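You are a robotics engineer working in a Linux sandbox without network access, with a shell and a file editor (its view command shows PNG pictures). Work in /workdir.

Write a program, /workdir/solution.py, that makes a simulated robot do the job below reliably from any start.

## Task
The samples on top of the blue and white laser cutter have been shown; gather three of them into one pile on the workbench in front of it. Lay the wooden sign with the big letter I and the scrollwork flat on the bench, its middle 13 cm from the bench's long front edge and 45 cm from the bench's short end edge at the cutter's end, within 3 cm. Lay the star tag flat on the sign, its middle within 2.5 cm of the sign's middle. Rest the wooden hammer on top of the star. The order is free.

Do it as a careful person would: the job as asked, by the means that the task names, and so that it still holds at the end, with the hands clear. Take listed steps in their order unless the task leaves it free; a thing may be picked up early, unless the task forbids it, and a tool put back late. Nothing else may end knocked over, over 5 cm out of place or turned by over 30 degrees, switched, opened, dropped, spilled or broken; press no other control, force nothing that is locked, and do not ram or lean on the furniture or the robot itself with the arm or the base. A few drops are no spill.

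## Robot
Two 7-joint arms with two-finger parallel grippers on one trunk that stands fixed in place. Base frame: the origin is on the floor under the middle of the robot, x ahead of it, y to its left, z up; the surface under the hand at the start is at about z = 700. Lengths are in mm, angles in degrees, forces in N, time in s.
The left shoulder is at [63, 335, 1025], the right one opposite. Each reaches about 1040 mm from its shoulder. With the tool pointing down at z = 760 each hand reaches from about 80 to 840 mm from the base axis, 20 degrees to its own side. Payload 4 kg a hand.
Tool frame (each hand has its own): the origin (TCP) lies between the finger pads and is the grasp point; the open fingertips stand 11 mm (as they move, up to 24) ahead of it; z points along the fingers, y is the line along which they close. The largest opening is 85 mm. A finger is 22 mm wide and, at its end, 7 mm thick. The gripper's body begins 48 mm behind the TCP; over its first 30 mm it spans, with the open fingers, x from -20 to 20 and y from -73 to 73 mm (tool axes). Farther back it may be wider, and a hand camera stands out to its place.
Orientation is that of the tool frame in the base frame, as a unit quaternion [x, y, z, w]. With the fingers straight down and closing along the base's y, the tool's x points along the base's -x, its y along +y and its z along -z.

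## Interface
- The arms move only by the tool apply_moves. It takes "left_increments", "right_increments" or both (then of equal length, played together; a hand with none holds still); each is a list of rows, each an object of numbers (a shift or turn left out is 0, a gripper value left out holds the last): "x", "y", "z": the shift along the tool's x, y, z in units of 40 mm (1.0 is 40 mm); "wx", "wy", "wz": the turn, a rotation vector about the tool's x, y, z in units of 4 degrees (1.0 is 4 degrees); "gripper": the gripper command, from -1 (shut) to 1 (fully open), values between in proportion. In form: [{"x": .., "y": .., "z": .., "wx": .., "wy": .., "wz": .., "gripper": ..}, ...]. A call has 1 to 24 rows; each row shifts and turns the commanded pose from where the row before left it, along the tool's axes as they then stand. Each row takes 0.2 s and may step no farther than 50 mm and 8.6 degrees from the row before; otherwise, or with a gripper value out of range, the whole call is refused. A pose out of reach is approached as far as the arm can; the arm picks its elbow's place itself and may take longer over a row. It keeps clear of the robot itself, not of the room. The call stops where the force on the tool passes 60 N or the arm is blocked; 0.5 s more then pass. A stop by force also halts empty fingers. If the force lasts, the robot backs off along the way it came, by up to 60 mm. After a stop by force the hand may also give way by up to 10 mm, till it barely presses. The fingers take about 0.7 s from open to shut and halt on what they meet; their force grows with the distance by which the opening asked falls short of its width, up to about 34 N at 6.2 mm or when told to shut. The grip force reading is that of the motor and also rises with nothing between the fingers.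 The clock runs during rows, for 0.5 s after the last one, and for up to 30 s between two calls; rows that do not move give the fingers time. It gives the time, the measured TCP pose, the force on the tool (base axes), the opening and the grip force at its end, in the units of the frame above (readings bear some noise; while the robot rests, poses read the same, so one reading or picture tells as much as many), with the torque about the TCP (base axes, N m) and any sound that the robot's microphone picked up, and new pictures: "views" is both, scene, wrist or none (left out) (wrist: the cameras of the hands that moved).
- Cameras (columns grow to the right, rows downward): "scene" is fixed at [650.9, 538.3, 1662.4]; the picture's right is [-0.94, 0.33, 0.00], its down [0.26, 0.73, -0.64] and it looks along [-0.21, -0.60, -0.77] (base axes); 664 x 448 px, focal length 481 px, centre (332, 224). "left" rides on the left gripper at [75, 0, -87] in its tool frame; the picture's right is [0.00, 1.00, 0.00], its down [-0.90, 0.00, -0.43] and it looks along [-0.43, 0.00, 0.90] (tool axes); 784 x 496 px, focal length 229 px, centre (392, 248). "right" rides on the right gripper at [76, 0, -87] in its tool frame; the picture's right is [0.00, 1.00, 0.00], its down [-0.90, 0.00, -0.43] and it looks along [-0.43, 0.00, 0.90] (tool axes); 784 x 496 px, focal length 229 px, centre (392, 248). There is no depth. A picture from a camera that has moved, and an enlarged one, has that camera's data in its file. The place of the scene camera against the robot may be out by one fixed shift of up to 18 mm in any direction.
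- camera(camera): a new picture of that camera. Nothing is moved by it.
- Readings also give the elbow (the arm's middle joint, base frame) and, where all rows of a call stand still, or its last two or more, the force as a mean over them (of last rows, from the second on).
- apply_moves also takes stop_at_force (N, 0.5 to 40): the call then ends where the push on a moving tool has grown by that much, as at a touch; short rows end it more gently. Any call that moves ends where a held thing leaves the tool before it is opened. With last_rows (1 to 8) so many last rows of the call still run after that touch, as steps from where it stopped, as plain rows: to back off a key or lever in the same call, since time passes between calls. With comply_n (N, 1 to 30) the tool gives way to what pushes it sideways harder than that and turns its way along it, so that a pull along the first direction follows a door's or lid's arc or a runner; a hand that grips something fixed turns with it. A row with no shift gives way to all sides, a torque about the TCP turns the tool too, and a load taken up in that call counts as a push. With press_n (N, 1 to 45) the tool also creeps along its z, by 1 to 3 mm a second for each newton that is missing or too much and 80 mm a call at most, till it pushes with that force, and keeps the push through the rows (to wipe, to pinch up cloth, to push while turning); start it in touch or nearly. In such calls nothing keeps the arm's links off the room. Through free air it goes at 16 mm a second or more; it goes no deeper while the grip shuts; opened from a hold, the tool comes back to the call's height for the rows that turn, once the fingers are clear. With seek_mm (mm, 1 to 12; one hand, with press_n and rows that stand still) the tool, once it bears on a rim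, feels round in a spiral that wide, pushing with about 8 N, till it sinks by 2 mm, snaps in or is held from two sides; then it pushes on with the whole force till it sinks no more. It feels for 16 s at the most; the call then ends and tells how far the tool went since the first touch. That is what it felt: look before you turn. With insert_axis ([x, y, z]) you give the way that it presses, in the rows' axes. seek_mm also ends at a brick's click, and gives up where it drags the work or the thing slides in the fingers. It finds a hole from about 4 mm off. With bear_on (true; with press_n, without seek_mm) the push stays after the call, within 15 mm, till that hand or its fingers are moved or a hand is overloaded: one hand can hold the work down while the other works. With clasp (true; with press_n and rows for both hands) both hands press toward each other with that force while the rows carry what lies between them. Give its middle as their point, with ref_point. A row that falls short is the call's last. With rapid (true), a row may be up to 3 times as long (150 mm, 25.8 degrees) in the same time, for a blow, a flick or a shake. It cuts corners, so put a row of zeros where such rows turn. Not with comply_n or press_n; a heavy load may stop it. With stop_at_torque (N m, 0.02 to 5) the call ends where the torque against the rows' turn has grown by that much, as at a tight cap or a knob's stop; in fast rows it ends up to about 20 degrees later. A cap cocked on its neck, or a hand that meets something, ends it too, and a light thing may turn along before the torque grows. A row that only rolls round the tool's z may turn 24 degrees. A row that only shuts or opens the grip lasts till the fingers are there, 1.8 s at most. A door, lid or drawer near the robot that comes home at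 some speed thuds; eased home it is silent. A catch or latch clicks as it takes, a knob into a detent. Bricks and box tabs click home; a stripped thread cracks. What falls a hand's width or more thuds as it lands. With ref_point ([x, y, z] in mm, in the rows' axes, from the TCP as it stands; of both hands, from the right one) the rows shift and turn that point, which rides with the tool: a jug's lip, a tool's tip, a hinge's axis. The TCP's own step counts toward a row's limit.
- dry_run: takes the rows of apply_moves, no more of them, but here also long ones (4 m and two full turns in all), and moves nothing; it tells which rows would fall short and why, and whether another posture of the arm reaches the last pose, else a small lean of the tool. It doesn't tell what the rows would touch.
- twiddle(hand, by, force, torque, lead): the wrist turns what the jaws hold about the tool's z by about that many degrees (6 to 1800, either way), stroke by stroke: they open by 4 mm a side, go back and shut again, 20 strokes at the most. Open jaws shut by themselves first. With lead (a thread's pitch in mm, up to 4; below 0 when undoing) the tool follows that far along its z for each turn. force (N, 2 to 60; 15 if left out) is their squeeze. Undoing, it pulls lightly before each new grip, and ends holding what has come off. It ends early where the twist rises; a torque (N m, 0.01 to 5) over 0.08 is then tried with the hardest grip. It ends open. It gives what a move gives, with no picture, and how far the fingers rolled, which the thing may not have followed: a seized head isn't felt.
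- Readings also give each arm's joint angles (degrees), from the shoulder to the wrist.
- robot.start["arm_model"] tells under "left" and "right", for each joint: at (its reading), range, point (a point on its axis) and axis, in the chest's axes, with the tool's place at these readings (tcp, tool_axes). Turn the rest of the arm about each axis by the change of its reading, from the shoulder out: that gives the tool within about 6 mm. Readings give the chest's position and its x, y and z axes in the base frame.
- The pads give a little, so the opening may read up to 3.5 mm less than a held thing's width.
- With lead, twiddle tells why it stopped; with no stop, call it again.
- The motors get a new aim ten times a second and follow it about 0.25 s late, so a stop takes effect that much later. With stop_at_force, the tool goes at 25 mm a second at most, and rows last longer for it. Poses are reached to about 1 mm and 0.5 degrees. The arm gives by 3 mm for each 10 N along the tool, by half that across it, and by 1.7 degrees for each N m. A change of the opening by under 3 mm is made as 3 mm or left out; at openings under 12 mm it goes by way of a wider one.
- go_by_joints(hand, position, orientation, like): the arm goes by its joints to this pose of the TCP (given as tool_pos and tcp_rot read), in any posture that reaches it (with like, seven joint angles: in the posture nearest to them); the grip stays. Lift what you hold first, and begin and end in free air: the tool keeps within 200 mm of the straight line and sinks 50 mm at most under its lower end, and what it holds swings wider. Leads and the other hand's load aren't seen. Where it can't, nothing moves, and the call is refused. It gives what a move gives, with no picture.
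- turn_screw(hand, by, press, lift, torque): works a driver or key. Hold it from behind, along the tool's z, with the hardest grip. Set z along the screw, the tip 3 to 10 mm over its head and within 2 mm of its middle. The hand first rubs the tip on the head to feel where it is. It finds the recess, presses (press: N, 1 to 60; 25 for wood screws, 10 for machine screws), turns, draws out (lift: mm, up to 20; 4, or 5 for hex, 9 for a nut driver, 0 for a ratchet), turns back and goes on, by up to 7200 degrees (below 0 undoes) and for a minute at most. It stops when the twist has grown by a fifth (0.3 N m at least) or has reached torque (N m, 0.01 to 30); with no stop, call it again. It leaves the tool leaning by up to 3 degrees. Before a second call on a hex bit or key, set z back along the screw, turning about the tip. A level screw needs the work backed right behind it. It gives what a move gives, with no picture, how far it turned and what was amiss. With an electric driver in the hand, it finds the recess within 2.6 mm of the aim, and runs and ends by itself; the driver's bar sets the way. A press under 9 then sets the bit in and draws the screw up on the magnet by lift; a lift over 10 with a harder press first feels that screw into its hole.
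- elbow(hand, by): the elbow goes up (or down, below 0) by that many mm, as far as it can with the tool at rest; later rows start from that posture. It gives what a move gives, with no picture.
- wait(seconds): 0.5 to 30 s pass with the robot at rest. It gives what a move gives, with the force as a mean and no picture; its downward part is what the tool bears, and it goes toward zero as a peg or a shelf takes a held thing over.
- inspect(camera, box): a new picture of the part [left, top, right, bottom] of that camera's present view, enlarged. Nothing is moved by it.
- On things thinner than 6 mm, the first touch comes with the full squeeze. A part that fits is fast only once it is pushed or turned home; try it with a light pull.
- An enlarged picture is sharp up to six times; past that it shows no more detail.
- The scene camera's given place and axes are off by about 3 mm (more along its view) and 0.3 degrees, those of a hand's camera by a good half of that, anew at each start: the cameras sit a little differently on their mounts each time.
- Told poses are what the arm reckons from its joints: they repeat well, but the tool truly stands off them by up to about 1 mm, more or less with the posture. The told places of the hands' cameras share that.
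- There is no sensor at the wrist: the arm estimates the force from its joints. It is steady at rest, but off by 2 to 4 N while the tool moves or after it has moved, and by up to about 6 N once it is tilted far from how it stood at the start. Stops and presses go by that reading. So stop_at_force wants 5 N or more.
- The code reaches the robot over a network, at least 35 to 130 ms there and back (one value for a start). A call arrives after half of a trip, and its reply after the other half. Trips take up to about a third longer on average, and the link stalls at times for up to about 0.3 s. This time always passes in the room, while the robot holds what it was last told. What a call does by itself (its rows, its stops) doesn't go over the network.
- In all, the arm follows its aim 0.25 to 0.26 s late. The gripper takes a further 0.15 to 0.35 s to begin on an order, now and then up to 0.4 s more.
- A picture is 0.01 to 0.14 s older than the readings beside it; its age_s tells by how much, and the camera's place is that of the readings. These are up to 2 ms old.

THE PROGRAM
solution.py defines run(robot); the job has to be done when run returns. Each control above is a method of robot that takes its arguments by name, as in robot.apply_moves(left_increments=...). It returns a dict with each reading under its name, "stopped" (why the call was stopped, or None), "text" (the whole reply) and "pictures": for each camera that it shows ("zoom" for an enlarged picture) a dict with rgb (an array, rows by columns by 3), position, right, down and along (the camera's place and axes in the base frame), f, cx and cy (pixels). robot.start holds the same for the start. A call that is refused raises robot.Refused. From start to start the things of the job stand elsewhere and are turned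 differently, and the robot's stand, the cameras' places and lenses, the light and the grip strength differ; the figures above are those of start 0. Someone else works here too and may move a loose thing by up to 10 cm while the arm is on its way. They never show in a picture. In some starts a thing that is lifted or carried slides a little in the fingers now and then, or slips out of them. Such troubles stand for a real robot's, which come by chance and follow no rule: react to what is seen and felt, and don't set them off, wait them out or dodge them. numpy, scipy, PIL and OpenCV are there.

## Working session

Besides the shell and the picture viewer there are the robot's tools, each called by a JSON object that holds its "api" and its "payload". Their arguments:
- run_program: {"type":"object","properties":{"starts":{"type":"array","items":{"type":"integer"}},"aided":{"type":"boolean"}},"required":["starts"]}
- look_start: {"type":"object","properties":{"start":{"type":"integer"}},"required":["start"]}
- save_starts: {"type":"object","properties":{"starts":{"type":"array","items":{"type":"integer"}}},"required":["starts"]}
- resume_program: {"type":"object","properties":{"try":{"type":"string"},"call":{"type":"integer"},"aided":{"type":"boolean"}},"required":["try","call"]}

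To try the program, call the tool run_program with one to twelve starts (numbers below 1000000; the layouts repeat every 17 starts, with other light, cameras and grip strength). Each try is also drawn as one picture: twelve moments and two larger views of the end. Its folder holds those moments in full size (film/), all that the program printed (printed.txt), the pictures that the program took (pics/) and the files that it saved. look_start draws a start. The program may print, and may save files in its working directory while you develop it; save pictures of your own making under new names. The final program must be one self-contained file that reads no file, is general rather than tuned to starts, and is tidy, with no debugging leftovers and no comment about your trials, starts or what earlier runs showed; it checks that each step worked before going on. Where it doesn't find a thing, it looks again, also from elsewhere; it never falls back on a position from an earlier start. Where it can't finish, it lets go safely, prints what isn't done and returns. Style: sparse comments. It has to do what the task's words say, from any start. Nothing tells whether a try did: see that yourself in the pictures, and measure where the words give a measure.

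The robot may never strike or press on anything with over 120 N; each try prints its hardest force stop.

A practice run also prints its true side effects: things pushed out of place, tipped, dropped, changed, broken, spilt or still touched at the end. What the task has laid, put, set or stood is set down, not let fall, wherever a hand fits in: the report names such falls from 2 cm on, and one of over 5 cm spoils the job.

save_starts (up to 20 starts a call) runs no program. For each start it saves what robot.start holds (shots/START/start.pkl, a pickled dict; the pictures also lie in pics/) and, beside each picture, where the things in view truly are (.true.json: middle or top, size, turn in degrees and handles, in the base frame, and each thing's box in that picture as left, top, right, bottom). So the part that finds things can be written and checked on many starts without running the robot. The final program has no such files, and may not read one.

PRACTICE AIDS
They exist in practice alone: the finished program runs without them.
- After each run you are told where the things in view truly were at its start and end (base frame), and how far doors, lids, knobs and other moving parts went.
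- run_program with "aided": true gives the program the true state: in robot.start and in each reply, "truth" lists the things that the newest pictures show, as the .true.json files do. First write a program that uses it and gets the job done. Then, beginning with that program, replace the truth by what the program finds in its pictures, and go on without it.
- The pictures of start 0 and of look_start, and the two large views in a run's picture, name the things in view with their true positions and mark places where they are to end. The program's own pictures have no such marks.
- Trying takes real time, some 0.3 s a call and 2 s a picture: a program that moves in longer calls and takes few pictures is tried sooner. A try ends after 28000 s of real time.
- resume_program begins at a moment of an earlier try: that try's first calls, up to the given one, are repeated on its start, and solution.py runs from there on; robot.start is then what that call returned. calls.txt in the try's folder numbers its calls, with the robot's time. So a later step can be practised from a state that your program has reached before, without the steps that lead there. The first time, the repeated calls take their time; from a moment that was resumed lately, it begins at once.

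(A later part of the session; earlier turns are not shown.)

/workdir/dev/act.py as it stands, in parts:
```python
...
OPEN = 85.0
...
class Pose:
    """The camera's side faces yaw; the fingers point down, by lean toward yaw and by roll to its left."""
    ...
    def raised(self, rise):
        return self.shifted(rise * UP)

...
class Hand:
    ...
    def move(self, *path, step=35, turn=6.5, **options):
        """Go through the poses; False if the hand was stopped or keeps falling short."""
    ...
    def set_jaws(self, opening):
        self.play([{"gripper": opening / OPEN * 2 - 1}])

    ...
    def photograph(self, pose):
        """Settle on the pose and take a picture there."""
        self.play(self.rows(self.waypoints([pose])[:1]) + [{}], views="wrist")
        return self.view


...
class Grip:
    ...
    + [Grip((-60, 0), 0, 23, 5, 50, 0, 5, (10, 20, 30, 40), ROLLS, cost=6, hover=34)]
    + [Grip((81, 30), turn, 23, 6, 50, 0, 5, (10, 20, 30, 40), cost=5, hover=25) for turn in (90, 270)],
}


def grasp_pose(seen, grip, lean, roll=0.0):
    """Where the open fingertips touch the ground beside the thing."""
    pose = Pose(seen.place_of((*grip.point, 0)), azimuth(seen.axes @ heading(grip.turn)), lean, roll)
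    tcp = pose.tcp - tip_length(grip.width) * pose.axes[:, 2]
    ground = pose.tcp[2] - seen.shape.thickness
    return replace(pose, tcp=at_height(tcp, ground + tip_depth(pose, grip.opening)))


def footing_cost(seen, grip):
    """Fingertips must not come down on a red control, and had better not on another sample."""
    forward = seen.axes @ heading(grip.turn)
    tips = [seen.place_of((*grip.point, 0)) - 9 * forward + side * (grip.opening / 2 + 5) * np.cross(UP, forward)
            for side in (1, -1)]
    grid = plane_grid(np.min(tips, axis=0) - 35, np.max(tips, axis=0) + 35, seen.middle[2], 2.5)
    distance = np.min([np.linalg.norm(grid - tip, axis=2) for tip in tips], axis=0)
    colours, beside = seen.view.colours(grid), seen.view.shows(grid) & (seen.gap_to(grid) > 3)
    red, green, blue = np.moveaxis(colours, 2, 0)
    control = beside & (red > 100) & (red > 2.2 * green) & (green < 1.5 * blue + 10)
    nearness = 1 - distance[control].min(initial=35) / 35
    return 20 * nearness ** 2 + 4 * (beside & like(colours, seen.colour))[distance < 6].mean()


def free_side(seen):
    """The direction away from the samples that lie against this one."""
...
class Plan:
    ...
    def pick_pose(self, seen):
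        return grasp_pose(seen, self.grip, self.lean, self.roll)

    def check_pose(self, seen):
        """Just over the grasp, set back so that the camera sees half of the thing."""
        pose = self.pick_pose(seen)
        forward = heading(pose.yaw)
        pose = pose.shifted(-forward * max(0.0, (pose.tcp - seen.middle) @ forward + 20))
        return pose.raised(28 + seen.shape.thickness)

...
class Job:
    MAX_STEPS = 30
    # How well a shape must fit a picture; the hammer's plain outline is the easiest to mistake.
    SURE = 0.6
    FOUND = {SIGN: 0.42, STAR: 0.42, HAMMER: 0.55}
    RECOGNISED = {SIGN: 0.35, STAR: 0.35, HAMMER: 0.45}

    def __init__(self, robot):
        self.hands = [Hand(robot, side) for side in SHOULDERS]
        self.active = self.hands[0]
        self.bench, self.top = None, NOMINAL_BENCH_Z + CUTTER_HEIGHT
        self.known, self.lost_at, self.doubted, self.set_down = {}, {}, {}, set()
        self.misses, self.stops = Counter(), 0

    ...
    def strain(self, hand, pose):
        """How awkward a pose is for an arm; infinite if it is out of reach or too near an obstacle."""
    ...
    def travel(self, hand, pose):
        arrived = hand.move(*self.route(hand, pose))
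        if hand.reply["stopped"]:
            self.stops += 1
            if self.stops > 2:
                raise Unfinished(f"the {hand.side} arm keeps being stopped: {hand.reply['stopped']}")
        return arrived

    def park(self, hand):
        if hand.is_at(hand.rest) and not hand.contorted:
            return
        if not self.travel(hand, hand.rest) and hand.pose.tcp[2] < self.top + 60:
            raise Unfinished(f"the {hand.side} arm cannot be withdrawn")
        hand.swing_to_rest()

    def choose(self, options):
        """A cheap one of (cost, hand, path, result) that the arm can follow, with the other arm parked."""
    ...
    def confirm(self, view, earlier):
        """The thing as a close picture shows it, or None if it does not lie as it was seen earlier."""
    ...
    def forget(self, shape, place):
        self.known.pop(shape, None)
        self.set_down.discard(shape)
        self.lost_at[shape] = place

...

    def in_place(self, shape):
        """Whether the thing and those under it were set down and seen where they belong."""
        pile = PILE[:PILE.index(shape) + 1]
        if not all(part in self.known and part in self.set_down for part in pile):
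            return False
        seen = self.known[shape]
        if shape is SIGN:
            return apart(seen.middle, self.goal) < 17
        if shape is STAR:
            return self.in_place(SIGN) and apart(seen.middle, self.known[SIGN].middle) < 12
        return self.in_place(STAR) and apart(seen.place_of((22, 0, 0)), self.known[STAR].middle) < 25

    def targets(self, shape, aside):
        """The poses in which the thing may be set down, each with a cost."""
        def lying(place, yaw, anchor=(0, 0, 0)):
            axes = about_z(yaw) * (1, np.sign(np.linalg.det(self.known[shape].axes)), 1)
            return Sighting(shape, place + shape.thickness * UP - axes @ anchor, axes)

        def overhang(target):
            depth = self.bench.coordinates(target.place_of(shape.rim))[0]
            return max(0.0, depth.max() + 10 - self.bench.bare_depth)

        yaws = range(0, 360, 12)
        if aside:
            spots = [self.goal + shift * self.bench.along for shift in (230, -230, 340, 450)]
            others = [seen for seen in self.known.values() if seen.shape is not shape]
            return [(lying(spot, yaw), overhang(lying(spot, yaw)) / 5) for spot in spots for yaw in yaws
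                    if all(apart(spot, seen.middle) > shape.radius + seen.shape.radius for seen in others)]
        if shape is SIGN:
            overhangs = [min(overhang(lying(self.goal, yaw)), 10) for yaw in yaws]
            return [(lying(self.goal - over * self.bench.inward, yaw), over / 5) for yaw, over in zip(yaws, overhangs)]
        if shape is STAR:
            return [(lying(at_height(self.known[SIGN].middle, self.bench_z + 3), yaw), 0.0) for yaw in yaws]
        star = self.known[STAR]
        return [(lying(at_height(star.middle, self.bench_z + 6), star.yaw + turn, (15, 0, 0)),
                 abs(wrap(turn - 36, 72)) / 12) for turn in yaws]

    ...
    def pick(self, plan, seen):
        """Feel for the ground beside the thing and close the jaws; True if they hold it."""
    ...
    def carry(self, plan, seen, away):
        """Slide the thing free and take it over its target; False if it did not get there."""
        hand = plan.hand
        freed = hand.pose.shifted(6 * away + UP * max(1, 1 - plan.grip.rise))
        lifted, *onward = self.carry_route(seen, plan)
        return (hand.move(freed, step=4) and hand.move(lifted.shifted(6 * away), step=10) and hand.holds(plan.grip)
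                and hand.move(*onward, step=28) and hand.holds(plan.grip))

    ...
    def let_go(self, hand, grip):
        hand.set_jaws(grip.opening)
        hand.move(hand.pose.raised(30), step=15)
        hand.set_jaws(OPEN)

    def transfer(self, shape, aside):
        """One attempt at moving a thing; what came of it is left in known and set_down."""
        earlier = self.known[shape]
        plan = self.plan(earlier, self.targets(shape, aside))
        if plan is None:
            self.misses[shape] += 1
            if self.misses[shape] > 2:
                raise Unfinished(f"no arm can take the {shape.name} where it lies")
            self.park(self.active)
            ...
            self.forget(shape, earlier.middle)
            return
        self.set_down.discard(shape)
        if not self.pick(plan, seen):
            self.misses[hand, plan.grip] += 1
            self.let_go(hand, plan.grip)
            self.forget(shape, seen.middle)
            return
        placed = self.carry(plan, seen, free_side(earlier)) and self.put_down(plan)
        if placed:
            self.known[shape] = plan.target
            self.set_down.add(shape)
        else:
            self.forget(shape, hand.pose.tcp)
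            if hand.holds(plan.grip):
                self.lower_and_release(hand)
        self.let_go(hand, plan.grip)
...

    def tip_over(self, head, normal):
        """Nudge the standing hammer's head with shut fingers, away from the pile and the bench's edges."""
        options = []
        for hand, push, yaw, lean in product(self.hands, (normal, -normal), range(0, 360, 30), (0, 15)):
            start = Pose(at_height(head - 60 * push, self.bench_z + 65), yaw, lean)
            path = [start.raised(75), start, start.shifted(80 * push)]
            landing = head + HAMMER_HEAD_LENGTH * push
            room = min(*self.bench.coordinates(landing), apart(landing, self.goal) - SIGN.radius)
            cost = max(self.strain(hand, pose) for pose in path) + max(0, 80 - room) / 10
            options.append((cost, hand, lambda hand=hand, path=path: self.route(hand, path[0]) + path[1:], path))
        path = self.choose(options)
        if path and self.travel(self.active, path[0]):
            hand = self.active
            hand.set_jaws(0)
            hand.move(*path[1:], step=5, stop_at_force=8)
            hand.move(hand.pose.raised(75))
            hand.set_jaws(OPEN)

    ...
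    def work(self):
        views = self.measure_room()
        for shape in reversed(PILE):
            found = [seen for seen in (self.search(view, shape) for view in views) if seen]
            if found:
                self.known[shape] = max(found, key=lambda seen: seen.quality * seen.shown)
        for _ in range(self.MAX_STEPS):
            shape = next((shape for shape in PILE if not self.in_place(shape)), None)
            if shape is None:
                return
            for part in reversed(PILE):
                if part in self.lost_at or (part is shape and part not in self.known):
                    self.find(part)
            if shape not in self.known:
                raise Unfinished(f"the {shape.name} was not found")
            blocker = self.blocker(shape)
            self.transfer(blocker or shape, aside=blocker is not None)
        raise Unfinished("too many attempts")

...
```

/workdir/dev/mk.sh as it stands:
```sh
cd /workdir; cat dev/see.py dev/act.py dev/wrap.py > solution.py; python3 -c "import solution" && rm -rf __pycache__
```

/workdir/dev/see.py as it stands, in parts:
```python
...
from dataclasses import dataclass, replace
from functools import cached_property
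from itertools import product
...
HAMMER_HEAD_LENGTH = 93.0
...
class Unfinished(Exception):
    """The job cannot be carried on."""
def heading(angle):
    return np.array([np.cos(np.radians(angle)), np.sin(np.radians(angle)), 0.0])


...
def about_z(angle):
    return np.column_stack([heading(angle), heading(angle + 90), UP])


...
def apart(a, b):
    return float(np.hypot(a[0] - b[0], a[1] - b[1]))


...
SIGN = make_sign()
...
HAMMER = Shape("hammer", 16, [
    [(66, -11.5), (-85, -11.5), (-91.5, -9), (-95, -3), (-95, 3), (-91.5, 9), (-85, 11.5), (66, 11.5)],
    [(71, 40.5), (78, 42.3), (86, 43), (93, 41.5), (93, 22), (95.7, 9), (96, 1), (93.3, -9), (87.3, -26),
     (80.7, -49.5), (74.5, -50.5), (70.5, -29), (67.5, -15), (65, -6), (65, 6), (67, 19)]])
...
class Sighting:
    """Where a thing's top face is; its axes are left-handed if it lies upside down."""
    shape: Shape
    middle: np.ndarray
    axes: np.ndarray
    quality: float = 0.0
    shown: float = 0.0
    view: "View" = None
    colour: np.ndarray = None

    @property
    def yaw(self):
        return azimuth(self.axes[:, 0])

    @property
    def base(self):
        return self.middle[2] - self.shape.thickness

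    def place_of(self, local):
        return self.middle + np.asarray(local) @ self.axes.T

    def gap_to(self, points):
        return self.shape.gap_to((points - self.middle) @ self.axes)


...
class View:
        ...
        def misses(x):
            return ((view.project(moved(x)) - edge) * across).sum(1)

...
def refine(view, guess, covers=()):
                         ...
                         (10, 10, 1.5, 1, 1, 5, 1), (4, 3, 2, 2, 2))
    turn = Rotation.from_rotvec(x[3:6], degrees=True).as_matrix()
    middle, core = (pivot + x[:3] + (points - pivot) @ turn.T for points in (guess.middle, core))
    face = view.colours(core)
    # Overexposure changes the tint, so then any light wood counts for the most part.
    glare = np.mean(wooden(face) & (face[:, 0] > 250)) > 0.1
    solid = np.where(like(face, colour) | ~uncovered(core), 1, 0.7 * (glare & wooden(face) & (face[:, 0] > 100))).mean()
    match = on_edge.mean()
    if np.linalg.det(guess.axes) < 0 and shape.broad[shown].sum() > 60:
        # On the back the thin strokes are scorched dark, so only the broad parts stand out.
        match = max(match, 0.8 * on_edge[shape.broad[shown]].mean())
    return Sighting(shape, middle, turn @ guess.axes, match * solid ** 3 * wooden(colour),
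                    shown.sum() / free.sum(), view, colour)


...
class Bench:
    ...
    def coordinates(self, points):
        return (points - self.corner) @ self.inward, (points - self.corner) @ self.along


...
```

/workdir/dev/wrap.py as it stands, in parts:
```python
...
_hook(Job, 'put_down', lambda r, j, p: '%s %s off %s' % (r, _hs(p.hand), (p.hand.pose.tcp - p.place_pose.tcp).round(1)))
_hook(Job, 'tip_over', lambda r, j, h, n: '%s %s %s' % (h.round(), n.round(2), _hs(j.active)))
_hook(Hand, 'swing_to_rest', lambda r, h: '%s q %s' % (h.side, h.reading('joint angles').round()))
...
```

```bash
cd /workdir && grep -h 'f-1' runs/014_start29/events.txt runs/016_start29/events.txt runs/017_start46/events.txt runs/020_start45/events.txt | grep hammer | cut -c1-130; python3 - <<'E'
s=open('dev/see.py').read()
s=s.replace('''    @property
    def base(self):''','''    @property
    def face(self):
        return 1 if np.linalg.det(self.axes) > 0 else -1

    @property
    def base(self):''')
s=s.replace("if np.linalg.det(guess.axes) < 0 and shape.broad","if guess.face < 0 and shape.broad")
open('dev/see.py','w').write(s)

a=open('dev/act.py').read()
a=a.replace('''for turn in (90, 270)],
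}
''','''for turn in (90, 270)],
}
TURNING_GRIP = Grip((81, 30), 270, 23, 6, 50, 0, 5, (55,))
''')
a=a.replace('''def footing_cost(seen, grip):''','''def turning_path(seen):
    """Poses that roll the hammer over the thin end of its head till it is past upright."""
    pose = grasp_pose(seen, TURNING_GRIP, TURNING_GRIP.leans[0]).raised(TURNING_GRIP.rise + 5)
    pivot, axis = seen.place_of((0, -50, -3)), heading(pose.yaw + 90)
    return [Pose(pivot + Rotation.from_rotvec(angle * axis, degrees=True).apply(pose.tcp - pivot),
                 pose.yaw, pose.lean - angle) for angle in np.linspace(0, 115, 6)]


def footing_cost(seen, grip):''')
a=a.replace("axes = about_z(yaw) * (1, np.sign(np.linalg.det(self.known[shape].axes)), 1)","axes = about_z(yaw) * (1, self.known[shape].face, 1)")
a=a.replace('''    def in_place(self, shape):''','''    def clearance(self, point):
        """How far a point of the bench is from its edges, the cutter and the pile."""
        depth, length = self.bench.coordinates(point)
        return min(depth, length, self.bench.cutter_front - depth, apart(point, self.goal) - SIGN.radius)

    def needs_turning(self, shape):
        return shape is HAMMER and self.known[shape].face < 0 and self.turnings < self.MAX_TURNINGS

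    def turning_cost(self, hand, seen):
        """How awkward it is to turn the hammer over where it lies; infinite if it has no room to land."""
        if self.clearance(seen.place_of((25, -100, 0))) < 80 or self.clearance(seen.middle) < 50:
            return np.inf
        return max(self.strain(hand, pose) for pose in turning_path(seen))

    def in_place(self, shape):''')
a=a.replace('''        yaws = range(0, 360, 12)
        if aside:
            spots = [self.goal + shift * self.bench.along for shift in (230, -230, 340, 450)]
            others = [seen for seen in self.known.values() if seen.shape is not shape]
            return [(lying(spot, yaw), overhang(lying(spot, yaw)) / 5) for spot in spots for yaw in yaws
''','''        def aside_cost(target):
            if self.needs_turning(shape):
                return min(20, *(self.turning_cost(hand, target) for hand in self.hands))
            return overhang(target) / 5

        yaws = range(0, 360, 12)
        if aside:
            spots = [self.goal + shift * self.bench.along for shift in (230, -230, 340, 450)]
            others = [seen for seen in self.known.values() if seen.shape is not shape]
            return [(lying(spot, yaw), aside_cost(lying(spot, yaw))) for spot in spots for yaw in yaws
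''')
old=a[a.index("    def transfer(self, shape, aside):"):a.index("        placed = self.carry(plan, seen, free_side(earlier))")]
new='''    def take(self, plan, earlier):
        """Go to the thing, check how it lies and grip it; gives that last sighting, or None if it is not held."""
        shape, hand, pose = earlier.shape, plan.hand, plan.check_pose(earlier)
        if not self.travel(hand, pose.raised(30)):
            self.misses[hand, plan.grip] += 1
            self.park(hand)
            return None
        seen = hand.move(pose, stop_at_force=12) and self.confirm(hand.photograph(pose), earlier)
        if not seen or (plan.grip is TURNING_GRIP and seen.face != earlier.face):
            self.misses[hand, plan.grip] += 0.5
            self.forget(shape, earlier.middle)
            return None
        self.set_down.discard(shape)
        if not self.pick(plan, seen):
            self.misses[hand, plan.grip] += 1
            self.let_go(hand, plan.grip)
            self.forget(shape, seen.middle)
            return None
        return seen

    def transfer(self, shape, aside):
        """One attempt at moving a thing; what came of it is left in known and set_down."""
        earlier = self.known[shape]
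        plan = self.plan(earlier, self.targets(shape, aside))
        if plan is None:
            self.misses[shape] += 1
            if self.misses[shape] > 2:
                raise Unfinished(f"no arm can take the {shape.name} where it lies")
            self.park(self.active)
            self.forget(shape, earlier.middle)
            return
        hand, seen = plan.hand, self.take(plan, earlier)
        if not seen:
            return
'''
a=a.replace(old,new)
a=a.replace('''    def tip_over(self, head, normal):''','''    def turn_over(self):
        """One attempt at bringing the hammer face up, or first to where there is room for that."""
        def route(plan):
            return [*self.route(plan.hand, plan.check_pose(earlier)), plan.pick_pose(earlier), *turning_path(earlier)]

        earlier = self.known[HAMMER]
        plans = [Plan(hand, TURNING_GRIP, TURNING_GRIP.leans[0], 0, earlier, np.zeros(3)) for hand in self.hands]
        plan = self.choose([(self.turning_cost(plan.hand, earlier), plan.hand, partial(route, plan), plan)
                            for plan in plans])
        if plan is None:
            self.transfer(HAMMER, aside=True)
        elif seen := self.take(plan, earlier):
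            plan.hand.move(*turning_path(seen), step=10, turn=5)
            plan.hand.set_jaws(OPEN)
            plan.hand.move(plan.hand.pose.raised(40), step=15)
            self.forget(HAMMER, seen.place_of((0, -100, 0)))
        self.turnings += 1

    def tip_over(self, head, normal):''')
a=a.replace('''            landing = head + HAMMER_HEAD_LENGTH * push
            room = min(*self.bench.coordinates(landing), apart(landing, self.goal) - SIGN.radius)
''','''            room = self.clearance(head + HAMMER_HEAD_LENGTH * push)
''')
a=a.replace('''            blocker = self.blocker(shape)
            self.transfer(blocker or shape, aside=blocker is not None)
''','''            if self.needs_turning(shape):
                self.turn_over()
            else:
                blocker = self.blocker(shape)
                self.transfer(blocker or shape, aside=blocker is not None)
''')
a=a.replace("    MAX_STEPS = 30\n","    MAX_STEPS, MAX_TURNINGS = 30, 6\n")
a=a.replace("self.misses, self.stops = Counter(), 0","self.misses, self.stops, self.turnings = Counter(), 0, 0")
open('dev/act.py','w').write(a)
s=open('dev/see.py').read().replace("from functools import cached_property","from functools import cached_property, partial"); open('dev/see.py','w').write(s)
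E
cat > dev/flip.py <<'E'
# practice only: turn the face-up hammer over once on purpose, so that it has to be turned back
def _needs(j, shape):
    if shape is not HAMMER or j.turnings >= 9: return False
    if j.known[shape].face < 0: j.flipped = True
    return j.known[shape].face < 0 or not getattr(j, 'flipped', False)
Job.needs_turning = _needs
E
sed -i "s/^_hook(Job, 'tip_over'/_hook(Job, 'turn_over', lambda r, j: _hs(j.active))\n&/" dev/wrap.py
cat dev/see.py dev/act.py dev/flip.py dev/wrap.py > solution.py && python3 -B -c "import solution"; awk 'length>120' dev/see.py dev/act.py
```

```text
  8  21.5 search hammer: hammer [752.3 290.2 966.4] yaw -13.6 f-1 q 0.80/0.75 T [752.0, 285.0, 959.0] -13.0 0
  8  21.7 search hammer: hammer [756.  290.8 965. ] yaw -13.3 f-1 q 0.79/0.72 T [752.0, 285.0, 959.0] -13.0 0
 95 154.3 search hammer: hammer [702.2 262.9 967.9] yaw 0.3 f-1 q 0.76/0.72
 62 112.1 recognise hammer [653.1 285.3 965.8] yaw -130.4 f-1 q 0.39/0.75 T [634.0, 273.0, 959.0] -130.0 0 d [ -7.4 -32.    0. ]
```

{"api": "run_program", "payload": {"starts": [0,12,9], "aided": true}}

```text
start 0: the program ran to its end; ended at 321 s after 186 calls; force stops 0; side effects: none; picture: runs/038_start0/film.png
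truly, at the start (base frame, mm): monogram sign middle [719.0, 49.0, 951.0], turned -90.0 degrees; bench front top [360.0, -620.0, 700.0], turned -90.0 degrees; star tag middle [651.0, -224.0, 951.0], turned -90.0 degrees; wooden hammer middle [700.0, 221.0, 959.0], turned 29.0 degrees; laser power switch middle [640.0, -323.0, 952.0], turned to 11.0 degrees (shut -11.0, open 11.0); beam ready key middle [677.0, -289.0, 954.0], slid to -0.0 (shut 0.0, open 3.0); pumpkin tag middle [740.0, -125.0, 951.0], turned -90.0 degrees; spider cutout middle [748.0, -109.0, 957.0], turned -36.0 degrees; spider cutout middle [747.0, -113.0, 954.0], turned -38.0 degrees
truly, at the end (base frame, mm): monogram sign middle [360.0, 91.0, 701.0], turned -50.0 degrees; bench front top [360.0, -620.0, 700.0], turned -90.0 degrees; star tag middle [366.0, 92.0, 704.0], turned -120.0 degrees; wooden hammer middle [347.0, 93.0, 715.0], turned 1.0 degrees; laser power switch middle [640.0, -323.0, 952.0], turned to 11.0 degrees (shut -11.0, open 11.0); test pulse key middle [677.0, -337.0, 954.0], slid to -0.0 (shut 0.0, open 3.0); tube current knob middle [715.0, -339.0, 959.0], turned to 81.0 degrees (shut 0.0, open 270.0); beam ready key middle [677.0, -289.0, 954.0], slid to -0.0 (shut 0.0, open 3.0); design dial middle [550.0, -760.0, 749.0], turned to 50.0 degrees (shut 0.0, open 100.0); console lead middle [519.0, -385.0, 703.0]; plywood pumpkin face middle [905.0, -355.0, 1041.0], turned -99.0 degrees; heart tag middle [787.0, -242.0, 960.0], turned -90.0 degrees; pumpkin face cutout middle [906.0, -353.0, 1030.0], turned -98.0 degrees; pumpkin face cutout middle [906.0, -353.0, 1027.0], turned -97.0 degrees; pumpkin face cutout middle [906.0, -349.0, 1038.0], turned -98.0 degrees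; pumpkin face cutout middle [906.0, -353.0, 1024.0], turned -98.0 degrees
truly, parts that move: laser power switch turns from -11 (shut) to 11 (open) degrees: 11 at the start, 11 to 11 on the way, 11 at the end; beam ready key slides from 0 (shut) to 3 (open) mm: -0 at the start, -0 to -0 on the way, -0 at the end; test pulse key slides from 0 (shut) to 3 (open) mm: -0 at the start, -0 to -0 on the way, -0 at the end; tube current knob turns from 0 (shut) to 270 (open) degrees: 81 at the start, 81 to 81 on the way, 81 at the end; design dial turns from 0 (shut) to 100 (open) degrees: 50 at the start, 50 to 50 on the way, 50 at the end; laser lid turns from 0 (shut) to 100 (open) degrees: -0 at the start, -0 to -0 on the way, -0 at the end; start key slides from 0 (shut) to 3 (open) mm: -0 at the start, -0 to -0 on the way, -0 at the end
The pile is complete.

start 12: the program ran to its end; ended at 111 s after 53 calls; force stops 0; side effects: monogram was dropped, not set down; monogram sign was let fall 27 cm into its place; picture: runs/038_start12/film.png
truly, at the start (base frame, mm): monogram sign middle [656.0, 87.0, 951.0], turned -90.0 degrees; bench front top [310.0, -620.0, 700.0], turned -90.0 degrees; star tag middle [601.0, -224.0, 951.0], turned -90.0 degrees; wooden hammer middle [752.0, 285.0, 959.0], turned -13.0 degrees; laser power switch middle [590.0, -323.0, 952.0], turned to 11.0 degrees (shut -11.0, open 11.0); beam ready key middle [627.0, -289.0, 954.0], slid to -0.0 (shut 0.0, open 3.0); pumpkin tag middle [690.0, -125.0, 951.0], turned -90.0 degrees; spider cutout middle [698.0, -109.0, 957.0], turned -36.0 degrees; spider cutout middle [697.0, -113.0, 954.0], turned -38.0 degrees; test pulse key middle [627.0, -337.0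, 954.0], slid to -0.0 (shut 0.0, open 3.0); tube current knob middle [665.0, -339.0, 959.0], turned to 81.0 degrees (shut 0.0, open 270.0); heart tag middle [737.0, -242.0, 960.0], turned -90.0 degrees; heart tag middle [739.0, -236.0, 957.0], turned -87.0 degrees; heart tag middle [739.0, -236.0, 954.0], turned -87.0 degrees; heart tag middle [740.0, -236.0, 951.0], turned -87.0 degrees; laser lid middle [672.0, 103.0, 945.0], turned to -0.0 degrees (shut 0.0, open 100.0)
truly, at the end (base frame, mm): monogram sign middle [262.0, 284.0, 701.0], turned -12.0 degrees; bench front top [310.0, -620.0, 700.0], turned -90.0 degrees; star tag middle [601.0, -224.0, 951.0], turned -90.0 degrees; wooden hammer middle [752.0, 285.0, 959.0], turned -13.0 degrees; laser power switch middle [590.0, -323.0, 952.0], turned to 11.0 degrees (shut -11.0, open 11.0); test pulse key middle [627.0, -337.0, 954.0], slid to -0.0 (shut 0.0, open 3.0); tube current knob middle [665.0, -339.0, 959.0], turned to 81.0 degrees (shut 0.0, open 270.0); beam ready key middle [627.0, -289.0, 954.0], slid to -0.0 (shut 0.0, open 3.0); design dial middle [500.0, -760.0, 749.0], turned to 50.0 degrees (shut 0.0, open 100.0); heart tag middle [737.0, -242.0, 960.0], turned -90.0 degrees; white string middle [489.0, 397.0, 701.0]; heart tag middle [739.0, -236.0, 957.0], turned -87.0 degrees; console lead middle [467.0, -385.0, 703.0]; start key middle [498.0, -817.0, 740.0], slid to -0.0 (shut 0.0, open 3.0); coin middle [650.0, -745.0, 701.0], turned -90.0 degrees
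truly, parts that move: laser power switch turns from -11 (shut) to 11 (open) degrees: 11 at the start, 11 to 11 on the way, 11 at the end; beam ready key slides from 0 (shut) to 3 (open) mm: -0 at the start, -0 to -0 on the way, -0 at the end; test pulse key slides from 0 (shut) to 3 (open) mm: -0 at the start, -0 to -0 on the way, -0 at the end; tube current knob turns from 0 (shut) to 270 (open) degrees: 81 at the start, 81 to 81 on the way, 81 at the end; laser lid turns from 0 (shut) to 100 (open) degrees: -0 at the start, -0 to -0 on the way, -0 at the end; design dial turns from 0 (shut) to 100 (open) degrees: 50 at the start, 50 to 50 on the way, 50 at the end; start key slides from 0 (shut) to 3 (open) mm: -0 at the start, -0 to -0 on the way, -0 at the end
Stopped: no arm can take the sign where it lies
Not done: sign, star, hammer not in place.

start 9: the program ran to its end; ended at 472 s after 313 calls; force stops 0; side effects: hammer tipped; picture: runs/038_start9/film.png
truly, at the start (base frame, mm): monogram sign middle [769.0, 49.0, 951.0], turned -90.0 degrees; bench front top [410.0, -620.0, 700.0], turned -90.0 degrees; star tag middle [701.0, -224.0, 951.0], turned -90.0 degrees; wooden hammer middle [726.0, 198.0, 959.0], turned 164.0 degrees
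truly, at the end (base frame, mm): monogram sign middle [410.0, 97.0, 701.0], turned -53.0 degrees; bench front top [410.0, -620.0, 700.0], turned -90.0 degrees; star tag middle [410.0, 102.0, 704.0], turned -12.0 degrees; wooden hammer middle [389.0, 93.0, 713.0], turned 36.0 degrees; laser power switch middle [690.0, -323.0, 952.0], turned to 11.0 degrees (shut -11.0, open 11.0); test pulse key middle [727.0, -337.0, 954.0], slid to -0.0 (shut 0.0, open 3.0); tube current knob middle [765.0, -339.0, 959.0], turned to 81.0 degrees (shut 0.0, open 270.0); beam ready key middle [727.0, -289.0, 954.0], slid to -0.0 (shut 0.0, open 3.0); design dial middle [600.0, -760.0, 749.0], turned to 50.0 degrees (shut 0.0, open 100.0); console lead middle [567.0, -385.0, 703.0]; start key middle [598.0, -817.0, 740.0], slid to -0.0 (shut 0.0, open 3.0)
truly, parts that move: laser power switch turns from -11 (shut) to 11 (open) degrees: 11 at the start, 11 to 11 on the way, 11 at the end; test pulse key slides from 0 (shut) to 3 (open) mm: -0 at the start, -0 to -0 on the way, -0 at the end; tube current knob turns from 0 (shut) to 270 (open) degrees: 81 at the start, 81 to 81 on the way, 81 at the end; beam ready key slides from 0 (shut) to 3 (open) mm: -0 at the start, -0 to -0 on the way, -0 at the end; design dial turns from 0 (shut) to 100 (open) degrees: 50 at the start, 50 to 50 on the way, 50 at the end; start key slides from 0 (shut) to 3 (open) mm: -0 at the start, -0 to -0 on the way, -0 at the end; laser lid turns from 0 (shut) to 100 (open) degrees: -0 at the start, -0 to -0 on the way, -0 at the end
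The pile is complete.
```

```bash
cd /workdir && cp dev/final_v3.py solution.py; for d in runs/038_*; do echo $d; awk '/plan hammer/{f=1} f' $d/events.txt | grep -v -e options -e swing_to -e 'recognise s' | cut -c1-150; done
```

```text
runs/038_start0
 58 100.5 plan hammer left turn 0 lean 10 roll 0 pickyaw 29 placeyaw 0 target [ 359.5 -243.5  721. ] by 207
 62 111.8 recognise hammer [694.6 228.6 971.3] yaw 28.7 f1 q 0.65/1.00 T [700.0, 221.0, 959.0] 29.0 0 d [-1.   2.6  0.1]
 69 122.0 pick True p [713.3 238.7 976.1] w 23.2 g 33.4 F [ 0.9 -1.4  0.7] off [ 0.5  0.1 -2.2]
 73 132.1 carry True p [ 379.8 -243.4  758.1] w 23.2 g 33.6 F [-0.6  0.5 -3.5]
 76 136.9 put_down True p [ 379.7 -243.3  726.4] w 23.2 g 33.6 F [ 0.1 -1.3 -0.8] off [-0.5  0.2 -8.4]
 82 143.5 look [ 359. -244.  705.] left yaw -0 lean 10
 82 143.5 recognise hammer [ 358.1 -241.6  720.1] yaw 0.1 f1 q 0.78/0.94 T [359.0, -251.0, 709.0] 1.0 0 d [-1.3  1.9 -0.9]
 82 143.5 turn_over p [ 261.2 -244.2  833.1] w 85.1 g 0.0 F [ 0.1 -1.2  0.4]
 90 161.1 recognise hammer [ 359.2 -242.1  719.9] yaw -0.7 f1 q 0.70/0.93 T [359.0, -251.0, 709.0] 1.0 0 d [ 1.  -0.5 -0.3]
 97 170.3 pick True p [ 440.7 -193.5  725.5] w 24.3 g 34.3 F [ 0.7  1.1 -1.1] off [-0.1 -0.4  1.2]
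101 179.3 turn_over p [ 438.2 -351.7  839. ] w 85.1 g 0.1 F [ 1.5  0.  -0.2]
104 183.4 look [ 358. -342.  705.] right yaw -105 lean 10
104 183.4 search hammer: hammer [ 366.2 -327.6  720.7] yaw 2.2 f-1 q 0.78/1.00 T [367.0, -321.0, 708.0] 2.0 179
105 183.4   dry: right hand would fall short: row 3, 4, 5 (row 3: joint 4 at its end (1 is at the shoulder); short by 20.0 mm and 27.0 degrees; anothe
106 183.4 plan hammer right turn 0 lean 0 roll 0 pickyaw 2 placeyaw 0 target [ 359.5 -243.5  721. ] by 0
109 191.6 recognise hammer [ 366.7 -329.5  720. ] yaw 2.6 f-1 q 0.69/1.00 T [367.0, -321.0, 708.0] 2.0 179 d [ 0.4 -1.9 -0.7]
116 201.2 pick True p [ 391.2 -328.3  726. ] w 23.2 g 33.9 F [-0.2  0.6  0.9] off [-0.5  0.   0.5]
118 203.4   STOP stopped in row 3 (right hand): the held thing left the tool; the commanded pose is now the measured one
118 203.4 carry False p [ 388.7 -333.6  755.9] w 0.0 g 19.2 F [-0.7 -0.7  0.7]
121 207.2 turn_over p [ 388.3 -333.3  785.9] w 85.1 g 0.0 F [-0.4 -0.6 -0.6]
124 212.2 look [ 389. -334.  705.] right yaw 90 lean 10
124 212.2 search hammer: hammer [ 363.6 -335.7  720.9] yaw 3.4 f-1 q 0.87/1.00 T [363.0, -326.0, 708.0] 3.0 179
130 227.9 recognise hammer [ 364.4 -336.3  720.7] yaw 3.9 f-1 q 0.78/0.93 T [363.0, -326.0, 708.0] 3.0 179 d [ 0.8 -0.6 -0.1]
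137 237.1 pick True p [ 448.2 -381.4  726. ] w 23.9 g 33.8 F [-0.1 -0.7  1.2] off [-0.4 -0.7  0.4]
138 241.2   STOP stopped in row 18 (right hand): the held thing left the tool; the commanded pose is now the measured one
140 244.1 turn_over p [ 442.3 -284.5  857.6] w 85.1 g 0.1 F [ 0.   0.1 -1.1]
143 247.1 look [ 358. -237.  705.] right yaw 105 lean 10
143 247.1 search hammer: hammer [ 379.5 -329.3  720.6] yaw -2.2 f-1 q 0.75/0.95 T [380.0, -323.0, 708.0] -3.0 179
147 252.7 recognise hammer [ 380.5 -332.2  720.5] yaw -1.5 f-1 q 0.68/0.93 T [380.0, -323.0, 708.0] -3.0 179 d [ 1.  -2.9 -0.1]
154 262.3 pick True p [ 460.2 -383.3  725.9] w 23.9 g 32.8 F [0.6 0.1 0.7] off [-0.   0.9  0.1]
158 271.5 turn_over p [ 464.6 -224.7  839.8] w 85.1 g 0.1 F [ 0.4  0.8 -0.2]
161 275.7 look [ 383. -232.  705.] right yaw 105 lean 10
161 275.7 search hammer: hammer [ 398.4 -239.6  720.8] yaw 1.7 f1 q 0.74/1.00 T [398.0, -245.0, 709.0] 2.0 0
162 275.7 plan hammer right turn 0 lean 0 roll 0 pickyaw 2 placeyaw 0 target [347.   99.4 727. ] by 0
165 283.2 recognise hammer [ 397.8 -238.7  720.4] yaw 1.5 f1 q 0.67/1.00 T [398.0, -245.0, 709.0] 2.0 0 d [-0.6  0.9 -0.4]
172 293.4 pick True p [ 422.8 -238.3  725.8] w 23.2 g 34.1 F [-0.1 -1.   0.9] off [ 0.  -0.3 -0.3]
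175 299.0 carry True p [371.4  98.7 755.7] w 23.2 g 33.5 F [-0.2  1.6 -0.8]
178 304.1 put_down True p [372.2 100.1 732.2] w 23.2 g 33.5 F [ 0.4  0.2 -0.7] off [ 0.2  0.6 -7.1]
184 312.6 look [347.  99. 705.] right yaw 75 lean 10
184 312.6 recognise hammer [346.6  97.4 726.7] yaw -0.1 f1 q 0.75/1.00 T [347.0, 93.0, 715.0] 1.0 0 d [-0.4 -2.  -0.3]
runs/038_start12
runs/038_start9
 80 134.8 plan hammer left turn 180 lean 10 roll 0 pickyaw -16 placeyaw 180 target [ 408.1 -132.1  717. ] by 207
 83 140.5 recognise hammer [722.1 191.2 966.2] yaw 163.5 f1 q 0.70/1.00 T [726.0, 198.0, 959.0] 164.0 0 d [-0.2  0.3 -0.7]
 90 150.3 pick True p [694.4 199.4 977. ] w 23.2 g 24.2 F [ 0.3 -0.7 -0.7] off [ 0.4 -0.1  4.3]
 92 153.2   STOP stopped in row 5 (left hand): the held thing left the tool; the commanded pose is now the measured one
 92 153.2 carry False p [ 689.8  203.6 1022.9] w 0.0 g 19.5 F [ 1.4 -0.4  0.3]
 95 157.0 turn_over p [ 689.6  203.6 1053.2] w 85.2 g 0.0 F [ 0.1 -0.9  1. ]
 98 159.4 look [690. 204. 951.] left yaw -15 lean 10
 98 159.4 search hammer: hammer [718.7 197.3 967. ] yaw 162.2 f1 q 0.79/0.91 T [723.0, 204.0, 959.0] 163.0 0
 99 159.4 plan hammer left turn 180 lean 10 roll 0 pickyaw -18 placeyaw 180 target [ 408.1 -132.1  717. ] by 207
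102 167.3 recognise hammer [718.4 197.4 966.1] yaw 162.1 f1 q 0.68/1.00 T [723.0, 204.0, 959.0] 163.0 0 d [-0.2  0.1 -0.9]
109 177.0 pick True p [689.9 206.1 977. ] w 23.2 g 24.7 F [-0.8  0.3  0.6] off [-0.7 -0.3  4.4]
113 189.2 carry True p [ 436.5 -133.   754.3] w 23.2 g 24.9 F [ 0.5  0.2 -1.3]
116 194.1 put_down True p [ 437.5 -132.5  727.6] w 23.2 g 25.1 F [ 0.3 -0.3 -0.2] off [ 0.2 -0.4 -3.2]
122 202.0 look [ 408. -132.  701.] left yaw -120 lean 10
122 202.0 recognise hammer [ 406.2 -130.6  716.6] yaw -0.7 f1 q 0.79/1.00 T [406.0, -139.0, 709.0] 0.0 0 d [-1.9  1.5 -0.4]
122 202.0 turn_over p [457.2 -46.2 828.8] w 85.2 g 0.1 F [-0.4 -1.3  0.3]
129 217.4 recognise hammer [ 408.7 -131.3  716.2] yaw -1.0 f1 q 0.72/0.93 T [406.0, -139.0, 709.0] 0.0 0 d [ 2.5 -0.7 -0.3]
136 226.3 pick True p [490.7 -82.4 725.6] w 24.5 g 24.9 F [-1.6  0.2  0. ] off [0.1 0.4 5.3]
140 235.5 turn_over p [ 487.5 -240.3  836.3] w 85.2 g 0.1 F [ 0.9 -0.8 -0.4]
143 239.7 look [ 407. -231.  701.] right yaw -60 lean 10
143 239.7 search hammer: hammer [ 417.1 -228.1  717.3] yaw -4.2 f-1 q 0.85/1.00 T [415.0, -221.0, 708.0] -5.0 179
144 239.7   dry: right hand would fall short: row 3 (row 3: joint 4 at its end (1 is at the shoulder); short by 44.0 mm and 34.0 degrees; another post
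145 239.7 plan hammer right turn 0 lean 0 roll 0 pickyaw -4 placeyaw 0 target [ 407.6 -242.1  717. ] by 0
148 246.4 recognise hammer [ 416.7 -228.2  716.8] yaw -4.0 f-1 q 0.74/1.00 T [415.0, -221.0, 708.0] -5.0 179 d [-0.4 -0.1 -0.5]
155 256.1 pick True p [ 441.5 -230.   725.9] w 23.2 g 24.7 F [ 0.1 -0.9  1.1] off [-0.1 -0.1  3.5]
158 259.3 carry True p [ 432.6 -241.6  752. ] w 23.2 g 25.2 F [-0.8 -1.2  0.1]
161 264.0 put_down True p [ 433.2 -242.4  726.9] w 23.2 g 24.7 F [-0.2  0.2 -0.5] off [ 0.6 -0.3 -2.4]
167 272.1 look [ 408. -242.  701.] right yaw -60 lean 10
167 272.1 recognise hammer [ 408.9 -240.9  717.4] yaw -0.2 f-1 q 0.83/1.00 T [406.0, -234.0, 708.0] -1.0 179 d [1.3 1.2 0.4]
167 272.1 turn_over p [ 358.1 -156.9  828.3] w 85.2 g 0.1 F [-0.3 -1.4  0.5]
168 272.1   dry: right hand would fall short: row 2, 3 (row 2: joint 4 at its end (1 is at the shoulder); short by 9.0 mm and 8.0 degrees; another pos
169 272.1 plan hammer right turn 0 lean 0 roll 0 pickyaw -0 placeyaw 0 target [ 407.6 -242.1  717. ] by 0
172 278.6 recognise hammer [ 408.5 -241.4  716.9] yaw -0.0 f-1 q 0.76/1.00 T [406.0, -234.0, 708.0] -1.0 179 d [-0.4 -0.4 -0.4]
179 287.9 pick True p [ 433.7 -241.6  725.7] w 23.2 g 25.0 F [-0.2 -0.6  0.9] off [ 0.2 -0.2  3.1]
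182 291.0 carry True p [ 432.2 -241.8  751.8] w 23.2 g 24.8 F [ 0.6 -0.3 -1.1]
185 295.9 put_down True p [ 432.1 -242.6  726.6] w 23.2 g 24.3 F [ 0.3 -0.1 -0.4] off [-0.5 -0.5 -2.7]
191 304.1 look [ 408. -242.  701.] right yaw -60 lean 10
191 304.1 recognise hammer [ 407.4 -240.8  717.4] yaw -0.1 f-1 q 0.84/1.00 T [405.0, -234.0, 708.0] -1.0 179 d [-0.2  1.3  0.4]
191 304.1 turn_over p [ 357.5 -156.5  829.3] w 85.2 g 0.0 F [-0.2  0.5  0.3]
192 304.1   dry: right hand would fall short: row 2, 3 (row 2: joint 4 at its end (1 is at the shoulder); short by 8.0 mm and 7.0 degrees; another pos
193 304.1 plan hammer right turn 0 lean 0 roll 0 pickyaw -0 placeyaw 0 target [ 407.6 -242.1  717. ] by 0
196 310.4 recognise hammer [ 407. -241.  717.] yaw 0.0 f-1 q 0.76/1.00 T [405.0, -234.0, 708.0] -1.0 179 d [-0.4 -0.2 -0.4]
203 319.8 pick True p [ 432.1 -240.8  725.6] w 23.2 g 24.7 F [-0.9 -0.5  0. ] off [0.1 0.2 2.9]
206 322.9 carry True p [ 432.9 -241.3  751.3] w 23.2 g 25.0 F [ 0.2 -1.1 -0.8]
209 327.7 put_down True p [ 432.2 -241.9  726.2] w 23.2 g 24.8 F [-1.3 -0.1 -0.2] off [-0.4  0.2 -3.1]
215 335.6 look [ 408. -242.  701.] right yaw -60 lean 10
215 335.6 recognise hammer [ 407.7 -240.4  717.3] yaw -0.5 f-1 q 0.83/1.00 T [405.0, -234.0, 708.0] -1.0 179 d [0.1 1.7 0.3]
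215 335.6 turn_over p [ 358.2 -156.5  828.8] w 85.2 g 0.1 F [-0.1 -0.5 -0.3]
216 335.6   dry: right hand would fall short: row 2, 3 (row 2: joint 4 at its end (1 is at the shoulder); short by 8.0 mm and 7.0 degrees; another pos
217 335.6 plan hammer right turn 0 lean 0 roll 0 pickyaw -0 placeyaw 0 target [ 407.6 -242.1  717. ] by 0
220 341.8 recognise hammer [ 407.  -240.3  717. ] yaw -0.4 f-1 q 0.73/1.00 T [405.0, -234.0, 708.0] -1.0 179 d [-0.7  0.1 -0.3]
227 351.2 pick True p [ 432.4 -240.5  725.9] w 23.2 g 24.3 F [0.  0.1 0.1] off [ 0.4 -0.   3.2]
230 354.3 carry True p [ 432.3 -241.9  752.3] w 23.2 g 24.5 F [-0.4 -1.1 -0.5]
233 359.0 put_down True p [ 433.  -242.3  726.8] w 23.2 g 24.7 F [ 0.   0.  -0.6] off [ 0.4 -0.2 -2.5]
239 367.1 look [ 408. -242.  701.] right yaw -60 lean 10
239 367.1 recognise hammer [ 408.2 -240.8  717.4] yaw -0.5 f-1 q 0.85/1.00 T [406.0, -234.0, 708.0] -1.0 179 d [0.5 1.3 0.4]
239 367.1 turn_over p [ 358.3 -157.   827.8] w 85.2 g 0.1 F [-0.6 -0.4  0.4]
240 367.1   dry: right hand would fall short: row 2, 3 (row 2: joint 4 at its end (1 is at the shoulder); short by 8.0 mm and 7.0 degrees; another pos
241 367.1 plan hammer right turn 0 lean 0 roll 0 pickyaw -0 placeyaw 0 target [ 407.6 -242.1  717. ] by 0
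244 373.5 recognise hammer [ 407.6 -240.9  716.9] yaw -0.3 f-1 q 0.75/1.00 T [406.0, -234.0, 708.0] -1.0 179 d [-0.5 -0.1 -0.5]
251 382.6 pick True p [ 432.7 -240.5  726.2] w 23.2 g 25.0 F [0.3 0.4 1.9] off [0.1 0.5 3.5]
254 385.7 carry True p [ 433.5 -241.6  751.6] w 23.2 g 24.6 F [0.8 0.1 0.2]
257 390.4 put_down True p [ 432.2 -241.7  727.3] w 23.2 g 24.2 F [ 0.1 -0.1  0.1] off [-0.4  0.4 -2. ]
263 398.2 look [ 408. -242.  701.] right yaw -60 lean 10
263 398.2 recognise hammer [ 407.8 -240.8  717.4] yaw -0.1 f-1 q 0.85/1.00 T [405.0, -234.0, 708.0] -1.0 179 d [0.2 1.3 0.4]
263 398.2 turn_over p [ 358.2 -156.6  828.9] w 85.2 g 0.0 F [-1.3 -0.5  0.4]
264 398.2   dry: right hand would fall short: row 2, 3 (row 2: joint 4 at its end (1 is at the shoulder); short by 9.0 mm and 8.0 degrees; another pos
265 398.2 plan hammer right turn 0 lean 0 roll 0 pickyaw -0 placeyaw 0 target [ 407.6 -242.1  717. ] by 0
268 404.5 recognise hammer [ 407.5 -240.9  717. ] yaw 0.0 f-1 q 0.77/1.00 T [405.0, -234.0, 708.0] -1.0 179 d [-0.3 -0.1 -0.5]
275 414.0 pick True p [ 432.5 -240.4  726.1] w 23.2 g 25.2 F [ 0.  -0.3 -0.4] off [0.  0.5 3.4]
278 417.1 carry True p [ 431.9 -242.2  751. ] w 23.2 g 24.9 F [-0.3 -0.1 -0.7]
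281 421.7 put_down True p [ 432.9 -241.9  726.6] w 23.2 g 24.5 F [-0.7 -1.  -1.1] off [ 0.3  0.2 -2.7]
287 430.0 look [ 408. -242.  701.] right yaw -60 lean 10
287 430.0 recognise hammer [ 408.3 -240.8  717.5] yaw -0.1 f-1 q 0.82/1.00 T [406.0, -234.0, 708.0] -1.0 179 d [0.7 1.3 0.5]
287 430.0 turn_over p [ 358.1 -156.3  829. ] w 85.2 g 0.1 F [0.3 0.1 0.5]
288 430.0 plan hammer right turn 0 lean 0 roll 0 pickyaw -0 placeyaw 36 target [396.9  87.8 723. ] by 0
291 435.8 recognise hammer [ 408.1 -240.4  717. ] yaw 0.1 f-1 q 0.75/1.00 T [406.0, -234.0, 708.0] -1.0 179 d [-0.2  0.3 -0.5]
298 445.1 pick True p [ 433.4 -240.9  726.3] w 23.2 g 24.6 F [0.  0.2 1.3] off [ 0.3 -0.5  3.6]
301 451.3 carry True p [416.6 101.9 754.3] w 23.2 g 25.0 F [-0.5 -0.8 -1.2]
304 455.5 put_down True p [417.  103.  738.5] w 23.2 g 25.1 F [-0.3  0.8 -1. ] off [-0.   0.4  3.2]
310 463.8 look [397.  88. 701.] right yaw 45 lean 10
310 463.8 recognise hammer [395.2  87.7 723.3] yaw 36.5 f-1 q 0.74/0.82 T [389.0, 93.0, 713.0] 36.0 179 d [-1.7 -0.   0.3]
```

```bash
cd /workdir && md5sum solution.py dev/final_v3.py && cut -c1-230 runs/038_start12/events.txt | grep -v 'search.*None'; ls runs/038_start12/pics | tr '\n' ' '
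```

```text
75a3918a00d1a0a5337fe8949e4217a5  solution.py
75a3918a00d1a0a5337fe8949e4217a5  dev/final_v3.py
  1   6.8 swing_to_rest right q [-24.  27.   2.  65.  -1.  88.  26.]
  2  13.9 swing_to_rest left q [-24.  27.   2.  66.  -1.  88.  26.]
  2  13.9   options [('left', 0.5, (0, 10)), ('right', 1.8, (15, 30))]
  5  18.1 look [687. 226. 950.] left yaw -0 lean 10
  5  18.1   options [('left', 1.1, (0, 20)), ('right', 1.1, (0, 20))]
  8  21.5 look [685. -34. 950.] left yaw 0 lean 20
  8  21.5 measure_room top 951.0 goal [309.7  98.2 701. ] front 346 bare 235 mounts [array([0.5, 0.4, 1.4]), array([ 1.1, -0.1,  2.7])]
  8  21.5 search hammer: hammer [753.1 291.4 967.7] yaw -14.0 f1 q 0.82/0.72 T [752.0, 285.0, 959.0] -13.0 0
  8  21.5 search hammer: hammer [756.4 288.6 967.4] yaw -13.8 f1 q 0.74/0.77 T [752.0, 285.0, 959.0] -13.0 0
  8  21.5 search star: star [ 592.8 -218.4  954. ] yaw 66.2 f1 q 0.73/1.00 T [601.0, -224.0, 951.0] -90.0 0
  8  21.5 search sign: sign [653.7  88.1 954.1] yaw -0.4 f1 q 0.74/1.00 T [656.0, 87.0, 951.0] -90.0 0
  8  21.5 search sign: sign [656.   86.8 954.3] yaw -0.4 f1 q 0.76/1.00 T [656.0, 87.0, 951.0] -90.0 0
  8  21.5   options [('left', 1.5, (0, 15)), ('right', 4.1, (0, 30))]
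  9  21.5 plan sign left turn 0 lean 15 roll 0 pickyaw -0 placeyaw 0 target [309.7  98.2 704. ] by -155
 12  30.7 recognise None sign
 12  30.7   options [('left', 0.6, (0, 10)), ('right', 1.2, (0, 20))]
 15  33.9 look [656.  87. 951.] left yaw -0 lean 10
 15  33.9 search sign: sign [671.5 178.  954.1] yaw -2.7 f1 q 0.73/1.00 T [671.0, 179.0, 951.0] -92.0 0
 15  33.9   options [('left', 5.7, (0, 35)), ('right', 8.1, (0, 45))]
 16  33.9 plan sign left turn 0 lean 35 roll 0 pickyaw -3 placeyaw -144 target [308.7  98.2 704. ] by 155
 19  39.8 recognise sign [671.5 179.3 954.1] yaw -2.8 f1 q 0.70/0.72 T [671.0, 179.0, 951.0] -92.0 0 d [ 0.   1.4 -0. ]
 26  49.5 pick True p [715.  176.9 976.6] w 27.6 g 28.9 F [ 0.7 -0.7  3.2] off [ 0.4 -1.1  0.8]
 29  54.9   STOP stopped in row 11 (left hand): the held thing left the tool; the commanded pose is now the measured one
 29  54.9 carry False p [ 517.8  200.6 1025.7] w 19.2 g 0.1 F [ 0.7 -0.1  0.9]
 32  59.2   options [('left', 2.5, (30, 20)), ('right', 1.3, (0, 20))]
 34  64.6 swing_to_rest left q [-25.  27.   1.  65.  -0.  88.  26.]
 37  70.2 look [518. 201. 701.] left yaw 30 lean 20
 37  70.2 search sign: sign [264.2 284.5 703.9] yaw -102.7 f-1 q 0.60/0.78 T [262.0, 284.0, 701.0] -12.0 180
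 37  70.2   options []
 37  70.2 plan None
 39  77.6 swing_to_rest left q [-24.  27.   3.  65.  -1.  88.  26.]
 39  77.6   options [('left', 3.9, (-120, 20)), ('right', 2.1, (120, 10))]
 43  85.6 look [264. 285. 701.] right yaw 120 lean 10
 43  85.6 search sign: sign [262.5 283.7 703.9] yaw -102.1 f-1 q 0.64/1.00 T [262.0, 284.0, 701.0] -12.0 180
 43  85.6   options []
 43  85.6 plan None
 46  93.9 swing_to_rest right q [-24.  27.   2.  65.  -1.  88.  26.]
 46  93.9   options [('left', 3.9, (-120, 20)), ('right', 2.1, (120, 10))]
 50 102.2 look [263. 284. 701.] right yaw 120 lean 10
 50 102.2 search sign: sign [262.4 283.8 703.9] yaw -102.1 f-1 q 0.64/1.00 T [262.0, 284.0, 701.0] -12.0 180
 50 102.2   options []
 50 102.2 plan None
 53 110.6 swing_to_rest right q [-24.  26.   3.  66.  -1.  88.  26.]
000_left.json 000_left.png 000_right.json 000_right.png 000_scene.json 000_scene.png 007_left.json 007_left.png 011_left.json 011_left.png 016_left.json 016_left.png 020_left.json 020_left.png 025_left.json 025_left.png 048_left.json 048_left.png 056_right.json 056_right.png 065_right.json 065_right.png 
```

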